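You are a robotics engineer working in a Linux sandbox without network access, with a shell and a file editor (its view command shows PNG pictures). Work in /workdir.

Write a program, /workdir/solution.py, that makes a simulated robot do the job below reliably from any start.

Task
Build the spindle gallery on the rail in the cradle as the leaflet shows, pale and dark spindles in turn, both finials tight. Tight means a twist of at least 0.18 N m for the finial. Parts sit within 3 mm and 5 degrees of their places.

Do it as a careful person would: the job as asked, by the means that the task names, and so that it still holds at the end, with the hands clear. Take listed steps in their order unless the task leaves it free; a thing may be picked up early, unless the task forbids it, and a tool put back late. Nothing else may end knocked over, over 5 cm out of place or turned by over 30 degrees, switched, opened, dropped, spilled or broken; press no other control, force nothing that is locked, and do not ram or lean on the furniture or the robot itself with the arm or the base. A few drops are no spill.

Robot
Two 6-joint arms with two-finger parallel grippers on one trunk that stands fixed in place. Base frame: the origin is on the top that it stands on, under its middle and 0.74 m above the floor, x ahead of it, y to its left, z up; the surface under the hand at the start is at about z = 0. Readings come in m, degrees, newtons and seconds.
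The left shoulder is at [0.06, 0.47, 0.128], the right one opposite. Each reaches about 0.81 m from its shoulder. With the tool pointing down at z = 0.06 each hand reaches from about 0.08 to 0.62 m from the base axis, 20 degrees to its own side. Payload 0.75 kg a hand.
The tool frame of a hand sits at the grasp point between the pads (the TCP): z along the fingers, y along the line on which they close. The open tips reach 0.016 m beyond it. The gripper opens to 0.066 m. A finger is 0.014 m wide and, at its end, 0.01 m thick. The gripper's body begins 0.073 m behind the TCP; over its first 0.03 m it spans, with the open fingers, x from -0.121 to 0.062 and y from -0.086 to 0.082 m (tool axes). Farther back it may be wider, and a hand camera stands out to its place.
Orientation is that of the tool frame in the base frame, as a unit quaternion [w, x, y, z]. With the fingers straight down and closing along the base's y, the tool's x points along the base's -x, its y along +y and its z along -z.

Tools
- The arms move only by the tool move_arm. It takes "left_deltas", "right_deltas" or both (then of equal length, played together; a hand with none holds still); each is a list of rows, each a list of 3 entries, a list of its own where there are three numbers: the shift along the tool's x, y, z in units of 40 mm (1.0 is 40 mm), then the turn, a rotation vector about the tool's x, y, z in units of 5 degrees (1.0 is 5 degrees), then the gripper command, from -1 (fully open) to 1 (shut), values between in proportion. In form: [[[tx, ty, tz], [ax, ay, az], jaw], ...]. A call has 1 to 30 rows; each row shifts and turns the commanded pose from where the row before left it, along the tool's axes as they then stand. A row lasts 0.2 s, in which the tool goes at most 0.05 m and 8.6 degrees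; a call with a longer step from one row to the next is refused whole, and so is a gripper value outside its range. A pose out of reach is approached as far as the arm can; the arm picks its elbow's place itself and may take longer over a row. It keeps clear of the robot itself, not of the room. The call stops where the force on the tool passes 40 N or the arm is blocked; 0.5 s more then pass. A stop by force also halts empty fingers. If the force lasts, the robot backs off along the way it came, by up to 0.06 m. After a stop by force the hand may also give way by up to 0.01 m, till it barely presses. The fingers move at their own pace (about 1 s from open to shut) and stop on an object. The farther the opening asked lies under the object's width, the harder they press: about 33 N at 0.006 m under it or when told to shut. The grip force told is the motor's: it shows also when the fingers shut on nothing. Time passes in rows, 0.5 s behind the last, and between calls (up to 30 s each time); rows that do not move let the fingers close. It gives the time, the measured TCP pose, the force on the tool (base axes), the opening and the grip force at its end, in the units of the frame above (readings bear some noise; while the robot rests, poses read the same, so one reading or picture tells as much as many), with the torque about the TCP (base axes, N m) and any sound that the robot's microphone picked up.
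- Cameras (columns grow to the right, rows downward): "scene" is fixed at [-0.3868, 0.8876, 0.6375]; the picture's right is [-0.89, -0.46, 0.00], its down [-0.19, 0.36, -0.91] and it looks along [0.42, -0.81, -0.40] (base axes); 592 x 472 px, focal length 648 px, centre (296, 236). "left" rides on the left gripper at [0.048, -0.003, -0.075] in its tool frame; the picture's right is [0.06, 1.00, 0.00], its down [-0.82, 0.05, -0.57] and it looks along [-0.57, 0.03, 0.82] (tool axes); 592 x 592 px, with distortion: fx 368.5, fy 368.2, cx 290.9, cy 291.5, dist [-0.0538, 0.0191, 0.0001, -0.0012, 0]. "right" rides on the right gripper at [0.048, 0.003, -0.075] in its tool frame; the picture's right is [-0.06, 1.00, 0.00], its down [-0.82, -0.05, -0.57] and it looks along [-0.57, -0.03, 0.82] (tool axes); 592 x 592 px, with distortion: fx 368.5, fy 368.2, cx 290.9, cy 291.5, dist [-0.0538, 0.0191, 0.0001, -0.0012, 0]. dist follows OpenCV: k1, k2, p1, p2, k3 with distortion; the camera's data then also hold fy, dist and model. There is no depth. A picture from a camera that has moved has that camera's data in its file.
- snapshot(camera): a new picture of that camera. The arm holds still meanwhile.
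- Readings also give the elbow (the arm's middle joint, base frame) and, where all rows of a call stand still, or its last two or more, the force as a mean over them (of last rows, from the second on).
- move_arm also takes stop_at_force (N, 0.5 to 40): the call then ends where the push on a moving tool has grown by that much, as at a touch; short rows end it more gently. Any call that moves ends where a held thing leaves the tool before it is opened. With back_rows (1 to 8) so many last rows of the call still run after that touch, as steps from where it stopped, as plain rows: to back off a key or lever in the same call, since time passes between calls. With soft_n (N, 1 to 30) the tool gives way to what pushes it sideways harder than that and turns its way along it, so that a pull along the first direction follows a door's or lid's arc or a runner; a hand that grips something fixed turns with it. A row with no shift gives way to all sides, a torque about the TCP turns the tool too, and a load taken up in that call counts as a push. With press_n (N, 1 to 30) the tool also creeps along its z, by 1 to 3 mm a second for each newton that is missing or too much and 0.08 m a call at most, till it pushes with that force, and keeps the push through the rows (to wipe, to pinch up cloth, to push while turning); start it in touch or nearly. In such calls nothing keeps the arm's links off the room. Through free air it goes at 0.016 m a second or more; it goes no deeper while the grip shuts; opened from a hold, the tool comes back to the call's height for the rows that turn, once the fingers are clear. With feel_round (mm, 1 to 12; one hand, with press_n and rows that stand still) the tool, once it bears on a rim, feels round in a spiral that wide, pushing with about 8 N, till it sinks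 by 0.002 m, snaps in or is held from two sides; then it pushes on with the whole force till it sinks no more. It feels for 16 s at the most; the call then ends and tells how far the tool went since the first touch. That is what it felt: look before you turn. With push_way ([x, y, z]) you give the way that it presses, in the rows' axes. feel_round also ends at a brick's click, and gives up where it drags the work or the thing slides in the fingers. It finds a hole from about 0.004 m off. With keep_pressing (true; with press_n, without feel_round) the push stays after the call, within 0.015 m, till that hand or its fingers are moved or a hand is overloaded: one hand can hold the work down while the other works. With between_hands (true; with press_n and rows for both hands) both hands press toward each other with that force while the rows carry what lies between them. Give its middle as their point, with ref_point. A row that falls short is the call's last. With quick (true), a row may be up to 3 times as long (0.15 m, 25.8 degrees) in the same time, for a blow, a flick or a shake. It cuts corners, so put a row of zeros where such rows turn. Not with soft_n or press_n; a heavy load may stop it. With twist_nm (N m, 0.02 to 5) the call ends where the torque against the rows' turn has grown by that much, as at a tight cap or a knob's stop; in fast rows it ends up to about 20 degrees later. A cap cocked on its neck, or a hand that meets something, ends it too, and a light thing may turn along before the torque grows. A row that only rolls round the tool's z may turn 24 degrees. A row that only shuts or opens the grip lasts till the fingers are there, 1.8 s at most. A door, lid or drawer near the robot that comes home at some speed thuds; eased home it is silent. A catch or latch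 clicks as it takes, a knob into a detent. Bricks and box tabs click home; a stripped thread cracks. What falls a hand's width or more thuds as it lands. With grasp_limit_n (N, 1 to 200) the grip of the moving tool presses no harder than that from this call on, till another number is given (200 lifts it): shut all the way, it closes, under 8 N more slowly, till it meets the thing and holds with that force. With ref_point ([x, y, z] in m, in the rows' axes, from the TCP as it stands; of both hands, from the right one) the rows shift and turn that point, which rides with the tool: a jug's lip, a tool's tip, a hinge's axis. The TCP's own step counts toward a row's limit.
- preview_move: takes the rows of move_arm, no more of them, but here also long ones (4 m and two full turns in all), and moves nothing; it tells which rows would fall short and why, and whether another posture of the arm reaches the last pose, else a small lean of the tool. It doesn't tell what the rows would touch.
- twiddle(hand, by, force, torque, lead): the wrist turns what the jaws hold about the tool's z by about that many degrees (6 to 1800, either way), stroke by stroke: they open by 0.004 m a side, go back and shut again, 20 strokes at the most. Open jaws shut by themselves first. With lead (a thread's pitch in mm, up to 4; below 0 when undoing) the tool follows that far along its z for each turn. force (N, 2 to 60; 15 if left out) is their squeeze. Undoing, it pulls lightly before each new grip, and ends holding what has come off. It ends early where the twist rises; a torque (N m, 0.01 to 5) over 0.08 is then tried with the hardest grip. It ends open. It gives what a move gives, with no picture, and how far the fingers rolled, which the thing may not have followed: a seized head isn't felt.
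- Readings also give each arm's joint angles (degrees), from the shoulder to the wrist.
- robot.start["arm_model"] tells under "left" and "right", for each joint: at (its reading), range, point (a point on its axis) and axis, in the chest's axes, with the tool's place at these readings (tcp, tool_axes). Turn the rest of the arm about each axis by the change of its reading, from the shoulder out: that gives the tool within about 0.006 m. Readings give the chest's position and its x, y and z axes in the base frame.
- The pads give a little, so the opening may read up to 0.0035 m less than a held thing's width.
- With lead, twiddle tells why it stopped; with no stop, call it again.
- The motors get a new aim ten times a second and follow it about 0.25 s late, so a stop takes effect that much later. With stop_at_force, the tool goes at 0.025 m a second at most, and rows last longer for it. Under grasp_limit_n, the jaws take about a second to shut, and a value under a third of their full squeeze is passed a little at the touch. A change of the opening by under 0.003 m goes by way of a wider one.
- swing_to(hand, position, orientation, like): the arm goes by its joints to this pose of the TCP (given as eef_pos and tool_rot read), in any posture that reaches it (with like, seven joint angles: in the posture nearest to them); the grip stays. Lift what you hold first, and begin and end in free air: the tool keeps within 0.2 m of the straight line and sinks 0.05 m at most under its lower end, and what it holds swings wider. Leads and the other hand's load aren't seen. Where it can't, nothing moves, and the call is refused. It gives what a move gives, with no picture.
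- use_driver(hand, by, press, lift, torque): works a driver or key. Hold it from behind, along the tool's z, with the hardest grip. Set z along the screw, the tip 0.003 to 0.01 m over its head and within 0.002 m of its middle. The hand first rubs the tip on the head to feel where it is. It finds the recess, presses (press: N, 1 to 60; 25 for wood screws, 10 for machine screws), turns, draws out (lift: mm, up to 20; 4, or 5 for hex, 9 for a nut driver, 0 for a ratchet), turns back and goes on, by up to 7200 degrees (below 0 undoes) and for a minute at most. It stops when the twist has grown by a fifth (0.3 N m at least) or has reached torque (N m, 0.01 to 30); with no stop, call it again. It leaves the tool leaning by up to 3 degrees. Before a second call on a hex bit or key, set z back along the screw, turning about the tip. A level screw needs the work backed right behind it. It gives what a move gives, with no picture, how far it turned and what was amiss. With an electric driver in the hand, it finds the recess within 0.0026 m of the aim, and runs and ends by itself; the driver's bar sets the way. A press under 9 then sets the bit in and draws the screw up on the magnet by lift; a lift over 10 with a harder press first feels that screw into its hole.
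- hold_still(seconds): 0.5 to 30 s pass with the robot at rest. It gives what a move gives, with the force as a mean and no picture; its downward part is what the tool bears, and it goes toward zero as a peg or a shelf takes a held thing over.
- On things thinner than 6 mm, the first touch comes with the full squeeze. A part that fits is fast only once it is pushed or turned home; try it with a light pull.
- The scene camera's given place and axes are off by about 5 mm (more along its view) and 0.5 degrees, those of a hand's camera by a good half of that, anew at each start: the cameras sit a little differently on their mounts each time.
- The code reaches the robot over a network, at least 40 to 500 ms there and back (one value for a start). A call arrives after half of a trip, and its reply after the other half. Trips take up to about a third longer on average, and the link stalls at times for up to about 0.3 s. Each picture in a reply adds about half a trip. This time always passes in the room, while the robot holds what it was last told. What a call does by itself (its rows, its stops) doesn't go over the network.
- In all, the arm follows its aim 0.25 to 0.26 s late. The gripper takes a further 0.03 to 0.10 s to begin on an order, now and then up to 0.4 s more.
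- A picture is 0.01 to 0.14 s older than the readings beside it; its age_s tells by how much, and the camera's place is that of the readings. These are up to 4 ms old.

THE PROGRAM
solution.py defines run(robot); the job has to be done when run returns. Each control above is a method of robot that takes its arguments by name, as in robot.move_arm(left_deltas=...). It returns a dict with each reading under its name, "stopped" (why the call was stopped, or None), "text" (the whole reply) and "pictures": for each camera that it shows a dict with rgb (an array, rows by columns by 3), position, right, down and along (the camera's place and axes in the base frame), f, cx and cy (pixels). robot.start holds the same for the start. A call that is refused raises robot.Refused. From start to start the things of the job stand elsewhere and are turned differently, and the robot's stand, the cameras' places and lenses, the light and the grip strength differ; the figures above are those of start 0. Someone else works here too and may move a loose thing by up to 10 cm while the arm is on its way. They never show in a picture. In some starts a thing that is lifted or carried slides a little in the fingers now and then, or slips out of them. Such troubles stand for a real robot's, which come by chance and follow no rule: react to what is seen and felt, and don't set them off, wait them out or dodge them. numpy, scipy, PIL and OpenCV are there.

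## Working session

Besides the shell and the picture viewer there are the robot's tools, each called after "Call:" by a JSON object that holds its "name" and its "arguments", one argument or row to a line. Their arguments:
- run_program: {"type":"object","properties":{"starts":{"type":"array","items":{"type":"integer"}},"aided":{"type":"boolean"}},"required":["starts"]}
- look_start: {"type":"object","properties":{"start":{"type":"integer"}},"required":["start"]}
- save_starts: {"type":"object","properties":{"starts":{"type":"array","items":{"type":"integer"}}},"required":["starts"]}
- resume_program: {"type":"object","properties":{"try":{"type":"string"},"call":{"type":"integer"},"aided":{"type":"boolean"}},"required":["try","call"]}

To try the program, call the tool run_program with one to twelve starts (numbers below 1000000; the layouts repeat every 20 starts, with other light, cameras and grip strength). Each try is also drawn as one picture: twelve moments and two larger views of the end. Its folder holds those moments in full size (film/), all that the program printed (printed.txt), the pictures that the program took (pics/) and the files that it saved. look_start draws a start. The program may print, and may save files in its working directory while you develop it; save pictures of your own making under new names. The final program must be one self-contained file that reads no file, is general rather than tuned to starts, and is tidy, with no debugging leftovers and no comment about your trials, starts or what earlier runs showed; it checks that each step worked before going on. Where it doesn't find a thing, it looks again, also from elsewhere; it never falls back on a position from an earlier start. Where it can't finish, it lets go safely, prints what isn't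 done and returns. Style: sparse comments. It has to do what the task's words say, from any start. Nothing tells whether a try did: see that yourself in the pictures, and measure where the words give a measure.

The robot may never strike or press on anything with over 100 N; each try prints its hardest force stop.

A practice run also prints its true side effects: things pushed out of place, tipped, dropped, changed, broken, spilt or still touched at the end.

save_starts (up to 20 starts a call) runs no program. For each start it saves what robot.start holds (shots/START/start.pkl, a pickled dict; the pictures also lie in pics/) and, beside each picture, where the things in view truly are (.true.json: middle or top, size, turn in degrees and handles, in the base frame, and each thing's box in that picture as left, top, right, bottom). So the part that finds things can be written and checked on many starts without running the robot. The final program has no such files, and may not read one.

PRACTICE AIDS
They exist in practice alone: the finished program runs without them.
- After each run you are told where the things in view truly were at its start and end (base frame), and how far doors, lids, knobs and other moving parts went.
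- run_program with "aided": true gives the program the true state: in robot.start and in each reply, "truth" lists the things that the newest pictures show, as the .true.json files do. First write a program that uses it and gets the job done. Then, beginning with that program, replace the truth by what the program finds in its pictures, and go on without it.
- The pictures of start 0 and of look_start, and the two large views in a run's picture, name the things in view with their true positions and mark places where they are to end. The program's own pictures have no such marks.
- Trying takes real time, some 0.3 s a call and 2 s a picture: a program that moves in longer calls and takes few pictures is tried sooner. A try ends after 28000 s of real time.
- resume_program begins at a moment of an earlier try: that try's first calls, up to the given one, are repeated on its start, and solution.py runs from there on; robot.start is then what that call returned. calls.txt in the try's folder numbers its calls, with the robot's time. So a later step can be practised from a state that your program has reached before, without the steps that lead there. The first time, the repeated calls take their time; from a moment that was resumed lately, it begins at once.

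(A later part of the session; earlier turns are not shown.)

```bash
cd /workdir; ls; cat b.sh; wc -l src/*.py dev/*.py; cat src/a_geom.py src/b_shapes.py src/c_view.py
```

```text
b.sh
dev
lay.py
pics
runs
shots
solution.py
src
start0
cd /workdir; cat src/[a-z]_*.py > solution.py; [ "$1" = final ] || cat dev/dbg.py >> solution.py; python -m pyflakes solution.py 2>/dev/null; python -c "import ast;ast.parse(open('solution.py').read())"; wc -l solution.py
   75 src/a_geom.py
   65 src/b_shapes.py
  166 src/c_view.py
  239 src/d_world.py
  105 src/e_arm.py
  126 src/f_plan.py
  274 src/g_job.py
   26 dev/ba.py
   25 dev/ba2.py
   56 dev/dbg.py
   20 dev/e1.py
   24 dev/e2.py
   54 dev/e3.py
   18 dev/e4.py
   19 dev/e5.py
   44 dev/fing.py
   18 dev/k1.py
   26 dev/kin.py
    6 dev/ld.py
   36 dev/lib0.py
   39 dev/lib1.py
   13 dev/mont.py
   21 dev/pl.py
   21 dev/t.py
   11 dev/tru.py
   20 dev/u.py
   29 dev/v0.py
  122 dev/v1.py
 1698 total
"""Builds the spindle gallery. Lengths are in mm and angles in degrees."""
from functools import lru_cache

import cv2
import numpy as np
from numpy.linalg import inv, norm
from scipy.spatial.transform import Rotation

# ---------------------------------------------------------------- geometry


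def turn(vector):
    return cv2.Rodrigues(np.radians(np.asarray(vector, float)))[0]


def pose(x=0, y=0, z=0, rx=0, ry=0, rz=0):
    T = np.eye(4)
    T[:3, :3], T[:3, 3] = turn((rx, ry, rz)), (x, y, z)
    return T


def unpose(T):
    return np.r_[T[:3, 3], Rotation.from_matrix(T[:3, :3]).as_rotvec(degrees=True)]


def apply(T, points):
    return np.asarray(points) @ T[:3, :3].T + T[:3, 3]


def between(A, B, share):
    T = A @ pose(0, 0, 0, *share * unpose(inv(A) @ B)[3:])
    T[:3, 3] = A[:3, 3] + share * (B[:3, 3] - A[:3, 3])
    return T


def heading(T):
    return np.degrees(np.arctan2(T[1, 0], T[0, 0]))


def lean(T):
    return np.degrees(np.arccos(np.clip(T[2, 2], -1, 1)))


DOWN = pose(ry=180)
UPPER_ARM, FOREARM, HAND = 305.9, 300.0, 199.8
SHOULDER = {"left": np.array([60, 470, 128.2]), "right": np.array([60, -470, 128.2])}
FLANGE = turn((0, 90, 0))


def forward(side, q):
    upper = turn((0, 0, q[0])) @ turn((0, q[1], 0))
    fore = upper @ turn((0, q[2] - 90, 0))
    hand = fore @ turn((q[3], 0, 0)) @ turn((0, q[4], 0)) @ turn((q[5], 0, 0))
    T = np.eye(4)
    T[:3, :3] = hand @ FLANGE
    T[:3, 3] = SHOULDER[side] + UPPER_ARM * upper[:, 2] + FOREARM * fore[:, 0] + HAND * hand[:, 0]
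    return T


def stretch(side, T):
    return norm(T[:3, 3] - HAND * T[:3, 2] - SHOULDER[side])


def joints(side, T):
    w = T[:3, 3] - HAND * T[:3, 2] - SHOULDER[side]
    a, b, d = UPPER_ARM, FOREARM, np.clip(norm(w), 20, UPPER_ARM + FOREARM - 0.01)
    q0, q1, q2 = np.degrees([
        np.arctan2(w[1], w[0]),
        np.arctan2(np.hypot(w[0], w[1]), w[2]) - np.arccos((a * a + d * d - b * b) / (2 * a * d)),
        np.pi - np.arccos((a * a + b * b - d * d) / (2 * a * b))])
    M = (turn((0, 0, q0)) @ turn((0, q1 + q2 - 90, 0))).T @ T[:3, :3] @ FLANGE.T
    wrist = np.arctan2(M[1, 0], -M[2, 0]), np.arccos(np.clip(M[0, 0], -1, 1)), np.arctan2(M[0, 1], M[0, 2])
    return np.r_[q0, q1, q2, np.degrees(wrist)]


# ---------------------------------------------------------------- shapes

COLOURS = {"table": (125, 125, 125), "rail": (178, 122, 90), "cradle": (100, 72, 68), "rack": (185, 160, 122),
           "pale": (170, 147, 108), "dark": (78, 53, 40), "post": (135, 85, 58), "hole": (58, 32, 18),
           "steel": (165, 165, 165), "finger": (38, 38, 38), "rail side": (115, 70, 48), "rack side": (125, 105, 75),
           "cradle side": (52, 35, 33)}
RAIL_TOP, RACK_TOP, POST_X = 27.0, 19.0, 128.0


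def block(hx, hy, z0, z1, x=0, y=0):
    return np.array([(x + a * hx, y + b * hy, z) for a in (-1, 1) for b in (-1, 1) for z in (z0, z1)], float)


def lathe(*profile, x=0, y=0):
    a = np.arange(24) * np.pi / 12
    return np.vstack([np.c_[x + 1.005 * r * np.cos(a), y + 1.005 * r * np.sin(a), z + 0 * a] for r, z in profile])


def mirrored(piece):
    return piece * (1, 1, -1)


SPINDLE_END = [lathe((4.5, 15), (5.5, 17.5), (4.2, 21)), lathe((4.2, 21), (6.5, 24), (6.5, 28))]
SPINDLE_TENON = lathe((4, 28), (4, 36.3), (2.5, 38))
SPINDLE = [lathe((4.5, -15), (7, -7), (7, 7), (4.5, 15)), *SPINDLE_END, *map(mirrored, SPINDLE_END), SPINDLE_TENON]
SPINDLE_PLACES = [pose(x, y, 47) for x in (-54, -18, 18, 54) for y in (-28, 28)]
POST_PLACES = [pose(x, 0, 54) for x in (-35, 35)]


def slab(colour, hx, hy, z0, z1):
    return [(colour + " side", [block(hx, hy, z0, z1)]), (colour, [block(hx, hy, z1, z1)])]


def holes(z, places, radius=None):
    return ("hole", [lathe((radius, z), x=x, y=y) if radius else block(6.2, 6.2, z, z, x, y) for x, y in places])


# A shape is a list of bodies, each a colour and convex pieces, in the order that they cover one another.
SHAPES = {
    "rail": [*slab("cradle", 172, 34.2, 0, 17.3), *slab("rail", 150, 17, 17.3, RAIL_TOP),
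             holes(RAIL_TOP, [(30 * i, 0) for i in range(-3, 4)], 4.1), holes(RAIL_TOP, [(-POST_X, 0), (POST_X, 0)])],
    "spindle rack": [*slab("rack", 75, 48, 0, RACK_TOP), holes(RACK_TOP, [T[:2, 3] for T in SPINDLE_PLACES], 4.3)],
    "post rack": [*slab("rack", 65, 28, 0, RACK_TOP), holes(RACK_TOP, [T[:2, 3] for T in POST_PLACES])],
    "top rail": [*slab("rail", 150, 12, -8, 8), holes(8, [(-POST_X, 0), (POST_X, 0)], 3.5)],
    "leaflet": [(None, [np.array([(x, y, z) for x in (-215, 215) for y, z in ((0, 0), (134, 265), (193, 0))])])],
    "post": [("post", [block(11, 11, -35, 21)]), ("steel", [lathe((3, 21), (3, 47), (2.2, 48))])],
    "spindle": [(None, SPINDLE)],
    "pale": [("pale", SPINDLE)],
    "dark": [("dark", SPINDLE)],
    "finial": [("dark", [lathe((10, -18), (10, -15), (7, -12)), lathe((7, -10), (14, -5), (14, 5), (3, 18))])],
}


def moved(T, bodies):
    return [(colour, [apply(T, piece) for piece in pieces]) for colour, pieces in bodies]


def finger_bodies(width):
    """The fingers as their own camera sees them, and the carriages that hide the corners of the picture."""
    plate = np.array([(7.7, 0, 16.9), (-2.1, 0, 16.9), (7.7, 2.2, 16.9),
                      (-28.1, 7.2, -55), (22.4, 7.2, -55), (22.4, 32.6, -55)]) + (0, width / 2, 0)
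    carriage = block(25, 40, -60, -41, y=width / 2 + 56)
    return [("finger", [plate, plate * (1, -1, 1)]), (None, [carriage, carriage * (1, -1, 1)])]


# ---------------------------------------------------------------- pictures

MOUNT = {"left": pose(47.6, -2.7, -74.1, -28.07, -26.42, 83.63),
         "right": pose(47.5, 2.7, -74.9, -26.83, -28.53, 90.22)}
TONES = {name: np.log(np.array(rgb) + 10.0) for name, rgb in COLOURS.items()}


def contrast(step):
    """A difference of log colours, with its brightness part played down."""
    return step - 0.7 * step.mean(-1, keepdims=True)


class View:
    def __init__(self, side, picture, width=66):
        self.side = side
        u, _, vt = np.linalg.svd(np.c_[picture["right"], picture["down"], picture["along"]])
        camera = pose(*1000 * np.array(picture["position"]))
        camera[:3, :3] = u @ vt
        self.tool = camera @ inv(MOUNT[side])
        self.q, self.width, self.camera = joints(side, self.tool), width, camera
        self.f = np.array([picture["f"], picture.get("fy", picture["f"])])
        self.c = np.array([picture["cx"], picture["cy"]])
        K = np.array([[self.f[0], 0, self.c[0]], [0, self.f[1], self.c[1]], [0, 0, 1]])
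        self.size = np.array(picture["rgb"].shape[1::-1])
        maps = cv2.initUndistortRectifyMap(K, np.array(picture.get("dist", [0] * 5), float), None, K,
                                           tuple(self.size.tolist()), cv2.CV_32FC1)
        sharp = cv2.remap(picture["rgb"].astype(np.float32), *maps, cv2.INTER_CUBIC, borderMode=cv2.BORDER_REPLICATE)
        self.image = cv2.GaussianBlur(np.maximum(sharp, 0), (0, 0), 0.7)

    def project(self, P):
        return P[..., :2] / np.maximum(P[..., 2:], 1) * self.f + self.c

    def rays(self, uv):
        return np.c_[(uv - self.c) / self.f, np.ones(len(uv))]

    def sample(self, uv):
        flat = uv.astype(np.float32).reshape(len(uv), -1, 2)
        values = cv2.remap(self.image, flat, None, cv2.INTER_LINEAR, borderMode=cv2.BORDER_REPLICATE)
        return values.reshape(*uv.shape[:-1], 3)

    def inside(self, uv, margin=4):
        return ((uv > margin) & (uv < self.size - 1 - margin)).all(-1)

    def lookup(self, grid, uv):
        u = np.clip(np.round(uv), 0, self.size - 1).astype(int)
        return grid[u[..., 1], u[..., 0]]

    def tones(self, hidden):
        """Log colours over the table's own: brightness, redness and warmth."""
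        tone = np.log(cv2.GaussianBlur(self.image, (0, 0), 0.8) + 10)
        free = tone[::4, ::4][~hidden[::4, ::4]]
        warmth = free[:, 0] - free[:, 2]
        tone -= np.median(free[warmth <= np.percentile(warmth, 50)], 0) if len(free) else 0
        return tone.mean(-1), tone[..., 0] - tone[..., 1], tone[..., 0] - tone[..., 2]

    def hull(self, P):
        behind = P[:, 2] < 10
        if behind.all():
            return None
        if behind.any():
            a, b = P[behind][:, None], P[~behind][None]
            P = np.vstack([P[~behind], (a + (b - a) * (10 - a[..., 2:]) / (b - a)[..., 2:]).reshape(-1, 3)])
        uv = self.project(P)
        if (uv.max(0) < 0).any() or (uv.min(0) > self.size).any():
            return None
        return P[cv2.convexHull(uv.astype(np.float32), returnPoints=False)[:, 0]]

    def paint(self, bodies):
        """bodies: (colour, pieces in camera axes), the last on top. Gives their labels and their hulls."""
        labels, hulls = np.zeros(self.size[::-1], np.uint8), []
        for label, (colour, pieces) in enumerate(bodies, 1):
            hulls.append([h for h in map(self.hull, pieces) if h is not None and len(h) > 2])
            for h in hulls[-1]:
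                corners = np.round(self.project(h) * 8).astype(np.int32)
                cv2.fillConvexPoly(labels, corners, label, shift=3)
                if colour is None:
                    cv2.polylines(labels, [corners], True, label, 12, shift=3)
        return labels, hulls

    def outline(self, bodies, wanted):
        """Visible outline points of the wanted bodies, their outward normals and the colour step across them."""
        labels, hulls = self.paint(bodies)
        tones = np.array([TONES["table"]] + [TONES.get(colour, [np.nan] * 3) for colour, _ in bodies])
        found = [np.zeros((0, 8))]
        for k in wanted:
            for h in hulls[k]:
                uv, h2 = self.project(h), np.roll(h, -1, 0)
                along = np.roll(uv, -1, 0) - uv
                length = norm(along, axis=1) + 1e-9
                ends = np.cumsum(length)
                s = np.arange(1, ends[-1], np.clip(ends[-1] / 50, 2.5, 4.5))
                i = np.searchsorted(ends, s)
                t = (1 - (ends[i] - s) / length[i])[:, None]
                at, normal = uv[i] + t * along[i], along[i, ::-1] * (1, -1) / length[i, None]
                t = t * h[i, 2:] / (t * h[i, 2:] + (1 - t) * h2[i, 2:])
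                inner, outer = self.lookup(labels, at - 1.5 * normal), self.lookup(labels, at + 2.5 * normal)
                step = contrast(tones[k + 1] - tones[outer])
                keep = self.inside(at) & (inner == k + 1) & (outer <= k) & (norm(step, axis=1) > 0.17)
                found.append(np.c_[h[i] + t * (h2[i] - h[i]), normal, step][keep])
        found = np.vstack(found)
        return found[:, :3], found[:, 3:5], found[:, 5:] / norm(found[:, 5:], axis=1, keepdims=True)

    def profiles(self, uv, normal, step, reach):
        """Along each normal: the offsets, how well the colour step there matches, and its strength."""
        d = np.arange(-reach - 1.5, reach + 1.51, 0.5)
        across = normal[:, None, None, ::-1] * (1, -1) * np.array([-1.2, 0, 1.2])[:, None]
        colour = self.sample(uv[:, None, None] + d[:, None, None] * normal[:, None, None] + across).mean(2)
        a, b = colour[:, :-6], colour[:, 6:]
        match = (contrast(np.log((a + 10) / (b + 10))) * step[:, None]).sum(-1)
        return d[3:-3], match, norm(colour[:, 1:-5] - colour[:, 5:-1], axis=-1)

    def edges(self, uv, normal, step, reach):
        """Offset of the best edge on each normal, and the trust in it."""
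        d, match, strength = self.profiles(uv, normal, step, reach + 1)
        peak = (strength[:, 1:-1] >= strength[:, :-2]) & (strength[:, 1:-1] > strength[:, 2:])
        score = peak * np.tanh(np.maximum(match[:, 1:-1], 0) / 0.25) * np.exp(-(d[1:-1] / reach) ** 2)
        i, k = np.arange(len(uv)), score.argmax(1) + 1
        a, b, c = strength[i, k - 1], strength[i, k], strength[i, k + 1]
        shift = np.clip(0.25 * (a - c) / np.minimum(a - 2 * b + c, -1e-6), -0.5, 0.5)
        return d[k] + shift, peak[i, k - 1] * np.clip((match[i, k] - 0.02) / 0.06, 0, 1)

    def best_shift(self, uv, normal, step, spread):
        """The shift in the picture that lays an outline on its edges best."""
        reach = int(np.clip(2.5 * spread, 6, 50))
        d, match, _ = self.profiles(uv, normal, step, int(1.45 * reach))
        match = cv2.GaussianBlur(np.tanh(np.maximum(match, 0) / 0.2).astype(np.float32), (15, 1), 3)
        grid = np.mgrid[-reach:reach + 1:2, -reach:reach + 1:2].reshape(2, -1).T
        k = np.clip(np.round((grid @ normal.T - d[0]) * 2).astype(int), 0, len(d) - 1)
        score = match[np.arange(len(uv)), k].mean(1) * np.exp(-0.03 * (norm(grid, axis=1) / spread) ** 2)
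        return grid[score.argmax()]

    def slopes(self, M, P, normal):
        """How far outline points move along their normals with the six motions of the frame M."""
        g = normal * self.f / P[:, 2:]
        g = np.c_[g, -(g * P[:, :2]).sum(1) / P[:, 2]]
        return np.c_[g @ M[:3, :3], np.radians(np.cross(P - M[:3, 3], g) @ M[:3, :3])]

    def fit(self, M0, S, scene, widest=20):
        """Fits a pose, expected at M0 in camera axes with covariance S. scene(M) gives the bodies and those to fit.

        Returns the correction, its covariance, the share of the outline found and the number of points."""
        x, weight, reaches = np.zeros(6), inv(S), None
        while reaches != []:
            M = M0 @ pose(*x)
            P, normal, step = self.outline(*scene(M))
            if len(P) < 12:
                return x, S, 0.0, len(P)
            uv, J = self.project(P), self.slopes(M, P, normal)
            if reaches is None:
                spread = min(widest, np.median(np.sqrt((J @ S * J).sum(1))))
                reaches = [8, 6, 4, 3, 2] if spread > 3 else [5, 4, 3, 2]
                if spread > 3:
                    offset = normal @ self.best_shift(uv, normal, step, spread)
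                    x = np.linalg.solve(J.T @ J / len(P) + weight, J.T @ offset / len(P))
                    continue
            reach = reaches.pop(0)
            offset, trust = self.edges(uv, normal, step, reach)
            dx = np.zeros(6)
            for _ in range(6):
                w = trust / (1 + ((J @ dx - offset) / (0.3 * reach)) ** 2) * min(1, 120 / len(P))
                H = J.T @ (w[:, None] * J) + weight
                dx = np.linalg.solve(H, J.T @ (w * offset) - weight @ x)
            x = x + dx
        return x, inv(H), float(np.mean((trust > 0.5) & (abs(J @ dx - offset) < 1.2))), len(P)
```

```bash
cd /workdir; cat src/d_world.py src/e_arm.py
```

```text
# ---------------------------------------------------------------- the map

ON_TABLE = (40, 40, 0.2, 0.15, 0.15, 20)
IN_HOLE = (0.1, 0.1, 0.1, 0.2, 0.2, 0.3)
FIT_FLOOR = np.diag([0.08, 0.08, 0.08, 0.08, 0.08, 0.05]) ** 2
PLAY = np.array([0.15, 0.2, 0.25, 0.4, 0.4, 0.35])
CELL, CELLS, MAP_MIDDLE = 2.5, 500, np.array([250.0, -40.0])


class Unknown:
    """Six numbers of the map's joint estimate."""

    def __init__(self, world, spread=(0,) * 6):
        self.world, self.at = world, np.arange(6) + len(world.x)
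        world.x, world.P = np.pad(world.x, (0, 6)), np.pad(world.P, (0, 6))
        self.loosen(spread)

    @property
    def value(self):
        return self.world.x[self.at]

    def loosen(self, spread):
        self.world.P[self.at, self.at] += np.square(spread)

    def fade(self, keep, spread):
        self.world.x[self.at] *= keep
        self.world.P[self.at] *= np.reshape(keep, (-1, 1))
        self.world.P[:, self.at] *= keep
        self.loosen(spread)


class Thing(Unknown):
    def __init__(self, world, kind):
        super().__init__(world)
        self.kind, self.parent, self.base = kind, None, None
        world.things.append(self)

    def put(self, parent, T, spread):
        self.parent, self.base = parent, T
        self.fade(0, spread)

    def lose(self):
        self.parent = self.base = None

    def chain(self):
        return [self] + (self.parent.chain() if self.parent else [])

    @property
    def known(self):
        return self.base is not None and (not isinstance(self.parent, Thing) or self.parent.known)

    @property
    def held(self):
        return isinstance(self.parent, Hand)

    @property
    def local(self):
        return self.base @ pose(*self.value)

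    @property
    def place(self):
        return self.parent.place @ self.local if self.parent else self.local

    @property
    def layer(self):
        if self.held:
            return 5
        if self.kind in ("post", "spindle", "pale", "dark"):
            return 1
        if self.kind == "top rail":
            return 2 if self.parent else 0
        return (3 if self.parent else 1) if self.kind == "finial" else 0


class Hand:
    """Where a hand and its camera truly are: lasting joint errors, passing ones, and the camera's seat."""

    def __init__(self, world, side):
        self.world, self.side, self.q, self.last_seen = world, side, np.zeros(6), np.zeros(6)
        self.bias = Unknown(world, (0.5, 0.8, 1.0, 2.5, 2.5, 3.0))
        self.play = Unknown(world, PLAY)
        self.eye = Unknown(world, (2, 2, 4, 0.3, 0.3, 0.3))
        world.hands[side] = self

    def chain(self):
        return [self.bias, self.play]

    @property
    def error(self):
        return self.bias.value + self.play.value

    @property
    def place(self):
        return forward(self.side, self.q + self.error)

    @property
    def mount(self):
        return MOUNT[self.side] @ pose(*self.eye.value)

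    def camera(self, view):
        return forward(self.side, view.q + self.error) @ self.mount

    def advance(self, q):
        travel = abs(q - self.last_seen)
        keep = 0.995 * np.exp(-0.5 * ((travel + 0.3 * travel.max()) / 12) ** 2)
        self.play.fade(keep, PLAY * np.sqrt(1 - keep ** 2))
        self.bias.loosen(np.full(6, 0.015 * np.sqrt(travel[1:5].max())))
        self.last_seen = q


class World:
    def __init__(self):
        self.x, self.P, self.things, self.hands = np.zeros(0), np.zeros((0, 0)), [], {}

    def bodies(self, view, target=None, M=None):
        """All that the view should show, and which bodies belong to the target, drawn at M."""
        hand = self.hands[view.side]
        to_camera = inv(hand.camera(view))
        drawn = [(4, 0, False, [(None, p) for _, p in moved(inv(hand.mount), finger_bodies(view.width))])]
        for thing in self.things:
            if thing.known:
                member = target in thing.chain()
                T = (M @ inv(target.place) if member else to_camera) @ thing.place
                far = np.inf if thing.kind == "leaflet" else norm(T[:3, 3])
                drawn.append((thing.layer, -far, member, moved(T, SHAPES[thing.kind])))
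        if target and target.held:
            drawn[0] = (4, 0, False, moved(inv(hand.mount), finger_bodies(view.width)))
        drawn = [(member, body) for _, _, member, shape in sorted(drawn, key=lambda d: d[:2]) for body in shape]
        return [body for _, body in drawn], [k for k, (member, body) in enumerate(drawn) if member and body[0]]

    def measure(self, view, unknowns, relative, scene, least=0.6, widest=20):
        """Fits an outline and, if enough of it is there, corrects the map. Gives the share found, None if unseen."""
        at = np.unique(np.concatenate([u.at for u in unknowns]))
        M0, J = relative(), np.zeros((6, len(self.x)))
        for i in at:
            self.x[i] += 0.01
            J[:, i] = unpose(inv(M0) @ relative()) / 0.01
            self.x[i] -= 0.01
        S = J @ self.P @ J.T + FIT_FLOOR
        step, after, share, count = view.fit(M0, S, scene, widest)
        if count < 20:
            return None
        if step @ np.linalg.solve(S, step) > 50:
            return 0.0
        if share >= least:
            gain = self.P @ J.T @ inv(S)
            self.x += gain @ step
            self.P -= gain @ (S - after) @ gain.T
        return share

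    def observe(self, view, thing, **options):
        hand = self.hands[view.side]
        share = self.measure(view, [*hand.chain(), hand.eye, *thing.chain()],
                             lambda: inv(hand.camera(view)) @ thing.place,
                             lambda M: self.bodies(view, thing, M), **options)
        view.camera = hand.camera(view)
        return share

    def calibrate(self, view):
        hand = self.hands[view.side]
        (colour, plates), carriages = finger_bodies(view.width)
        for plate in plates:
            self.measure(view, [hand.eye], lambda: inv(hand.mount),
                         lambda M: (moved(M, [(colour, [plate]), carriages]), [0]), least=0.8)

    def in_sight(self, view, thing):
        M = inv(self.hands[view.side].camera(view)) @ thing.place
        return len(view.outline(*self.bodies(view, thing, M))[0])

    def stuffs(self, view):
        """Which pixels show what stuff, leaving out those that known things explain."""
        hand = self.hands[view.side]
        bodies = moved(inv(hand.mount), finger_bodies(view.width))
        for thing in self.things:
            if thing.known:
                bodies += moved(inv(hand.mount) @ thing.local if thing.parent is hand
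                                else inv(view.camera) @ thing.place, SHAPES[thing.kind])
        hidden = view.paint([(None, [piece for _, pieces in bodies for piece in pieces])])[0] > 0
        light, red, warm = view.tones(hidden)
        wood, reddish = warm > 0.16, red > 0.45 * warm
        return {"seen": ~hidden,
                "rack": wood & ~reddish & (light > -0.5),
                "rail": wood & reddish & (light > -0.45),
                "dark": (warm > 0.22) & reddish & (light < -0.3),
                "paper": ~wood & (light > 0.25),
                "bare": ~wood & (light < 0.3)}

    def search(self, views, height, patches, step=4, turns=180):
        """Poses on the table at which patches (stuff, x, y, half length, half width, weight) match best."""
        axis = (np.arange(CELLS) - CELLS / 2) * CELL
        grid = np.stack([*np.meshgrid(axis + MAP_MIDDLE[0], axis + MAP_MIDDLE[1]), np.full((CELLS, CELLS), height)], -1)
        maps = {name: np.zeros((CELLS, CELLS), np.float32) for name in {"seen", *(p[0] for p in patches)}}
        for view in views:
            P = apply(inv(view.camera), grid)
            uv, stuffs = view.project(P), self.stuffs(view)
            weight = (view.inside(uv) & (P[..., 2] > 30) & view.lookup(stuffs["seen"], uv)) * (300 / norm(P, axis=-1)) ** 6
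            for name in maps:
                maps[name] += weight * view.lookup(stuffs[name], uv)
        seen = maps.pop("seen") + 0.004
        maps = {name: (value + 0.4 * 0.004) / seen for name, value in maps.items()}
        best, best_yaw = np.zeros((CELLS, CELLS), np.float32), np.zeros((CELLS, CELLS))
        for yaw in range(0, turns, step):
            A = cv2.getRotationMatrix2D((CELLS / 2, CELLS / 2), yaw, 1)
            turned = {name: cv2.warpAffine(value, A, (CELLS, CELLS)) for name, value in maps.items()}
            score = np.ones((CELLS, CELLS), np.float32)
            for name, x, y, hx, hy, weight in patches:
                mean = cv2.blur(turned[name], (2 * round(hx / CELL) + 1, 2 * round(hy / CELL) + 1))
                score *= np.roll(0.1 + 0.9 * np.maximum(mean, 0), (-round(y / CELL), -round(x / CELL)), (0, 1)) ** weight
            score = cv2.warpAffine(score, A, (CELLS, CELLS), flags=cv2.WARP_INVERSE_MAP | cv2.INTER_LINEAR)
            best_yaw[score > best] = yaw
            best = np.maximum(best, score)
        best[(abs(grid[..., 0] - 280) > 370) | (abs(grid[..., 1]) > 570)] = 0
        found = []
        for _ in range(4):
            i = np.unravel_index(best.argmax(), best.shape)
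            found.append((float(best[i]), pose(*grid[i][:2], rz=best_yaw[i])))
            best[norm(grid[..., :2] - grid[i][:2], axis=-1) < 30] = 0
        return found


def framed(stuff, hx, hy, gap, weight=0.25):
    """Patches for a box of one stuff with bare table round it."""
    return [(stuff, 0, 0, hx, hy, 1),
            *[("bare", s * (hx + gap), 0, 4, hy, weight) for s in (-1, 1)],
            *[("bare", 0, s * (hy + gap), hx, 4, weight) for s in (-1, 1)]]


# For each thing that is searched for: the height of its top, its patches, the height of its origin.
PATTERNS = {
    "rail": (RAIL_TOP, framed("rail", 150, 16, 36, 0.1), 0),
    "spindle rack": (RACK_TOP, framed("rack", 74, 47, 14), 0),
    "post rack": (RACK_TOP, framed("rack", 64, 27, 14), 0),
    "top rail": (16, framed("rail", 149, 11, 12), 8),
    "finial": (18, framed("dark", 8, 8, 20), 18),
    "leaflet": (0, [("paper", 0, 14, 208, 12, 1), ("bare", 0, -9, 208, 7, 0.5),
                    ("bare", -225, 6, 12, 8, 0.2), ("bare", 225, 6, 12, 8, 0.2)], 0),
}


# ---------------------------------------------------------------- the arms

FULL_OPENING, LONGEST = 66.0, 592.0
LOWEST, HIGHEST = np.array([-170, -85, 0, -150, 12, -165]), np.array([170, 78, 160, 150, 120, 165])


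def reachable(side, T, longest=LONGEST):
    q = joints(side, T)
    return 130 < stretch(side, T) <= longest and bool(((q >= LOWEST) & (q <= HIGHEST)).all())


def within_reach(side, T):
    """T, drawn toward the shoulder if it lies too far out."""
    w = T[:3, 3] - HAND * T[:3, 2] - SHOULDER[side]
    share = np.sqrt(max(LONGEST ** 2 - w[2] ** 2, 0)) / norm(w[:2])
    return pose(*(min(share, 1) - 1) * w[:2]) @ T


def path(side, A, B, step):
    """Poses on a straight line from A to B, eased at both ends, that turn the way the joints can."""
    qa, qb = joints(side, A), joints(side, B)
    count = int(np.ceil(1.2 * max(norm(B[:3, 3] - A[:3, 3]) / step, abs(qb - qa).max() / 7, 0.5)))
    poses = []
    for t in np.arange(1, count + 1) / count:
        share = t - 0.08 * np.sin(2 * np.pi * t)
        T = forward(side, qa + share * (qb - qa))
        T[:3, 3] = A[:3, 3] + share * (B[:3, 3] - A[:3, 3])
        poses.append(within_reach(side, T))
    return poses


class Arm(Hand):
    """Keeps track of the commanded pose and leads it by the joints' friction and sag."""

    def __init__(self, robot, world, side):
        super().__init__(world, side)
        self.robot, self.shift, self.jaw = robot, np.zeros(3), -1.0
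        self.read(robot.start)
        self.resync()

    def read(self, reply):
        w, *xyz = reply[self.side + "_tool_rot"]
        self.reading = pose(*1000 * np.array(reply[self.side + "_eef_pos"]))
        self.reading[:3, :3] = Rotation.from_quat([*xyz, w]).as_matrix()
        self.q = joints(self.side, pose(*self.shift) @ self.reading)
        self.width = 1000 * reply[self.side + "_width"]
        self.reply = reply

    def lag(self, q):
        radius = norm(forward(self.side, q)[:2, 3] - SHOULDER[self.side][:2]) / 1000
        sag = np.array([0, 0.46 - 3.65 * radius, -0.38, 0.06, -0.07, 0])
        return sag + self.slack * [0.17, 0.35 + 1.9 * radius, 0.4, 0.14, 0.28, 0.17]

    def resync(self):
        """After a call that has moved the commanded pose by itself."""
        self.slack, self.sure = np.zeros(6), False
        self.command = self.q.copy()

    def send(self, commands, **options):
        rows, last = [], forward(self.side, self.command)
        for q in commands:
            T = forward(self.side, q)
            step = unpose(inv(last) @ T)
            count = int(max(norm(step[:3]) / 45, norm(step[3:]) / 8)) + 1
            for share in 1 / np.arange(count, 0, -1):
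                ahead = between(last, T, share)
                step, last = unpose(inv(last) @ ahead), ahead
                rows.append([(step[:3] / 40).tolist(), (step[3:] / 5).tolist(), self.jaw])
        self.command = commands[-1]
        for i in range(0, len(rows), 30):
            self.read(self.robot.move_arm(**{self.side + "_deltas": rows[i:i + 30]}, **options))
            if self.reply["stopped"]:
                self.resync()
                return False
        return True

    def move(self, *goals, step=30, **options):
        """Through true poses of the tool. False if something stopped it."""
        commands, q, here = [], self.q, self.place
        for goal in goals:
            for T in path(self.side, here, within_reach(self.side, goal), step):
                ahead = joints(self.side, T) - self.error
                self.slack = np.clip(self.slack + (ahead - q) / 0.06, -1, 1)
                q, here = ahead, T
                commands.append(q + self.lag(q))
        done = self.send(commands, **options)
        if done and not options:
            self.command = self.command + (0.6 if self.sure else 1) * (self.q - q)
            self.sure = True
        return done

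    def grip(self, width, **options):
        self.jaw = float(np.clip(1 - 2 * width / FULL_OPENING, -1, 1))
        self.send([self.command], **options)

    def look(self):
        picture = self.robot.snapshot(camera=self.side)["pictures"][self.side]
        view = View(self.side, picture, self.width)
        self.shift += 0.25 * (view.tool[:3, 3] - self.reading[:3, 3] - self.shift)
        self.q = view.q
        self.advance(view.q)
        view.camera = self.camera(view)
        return view
```

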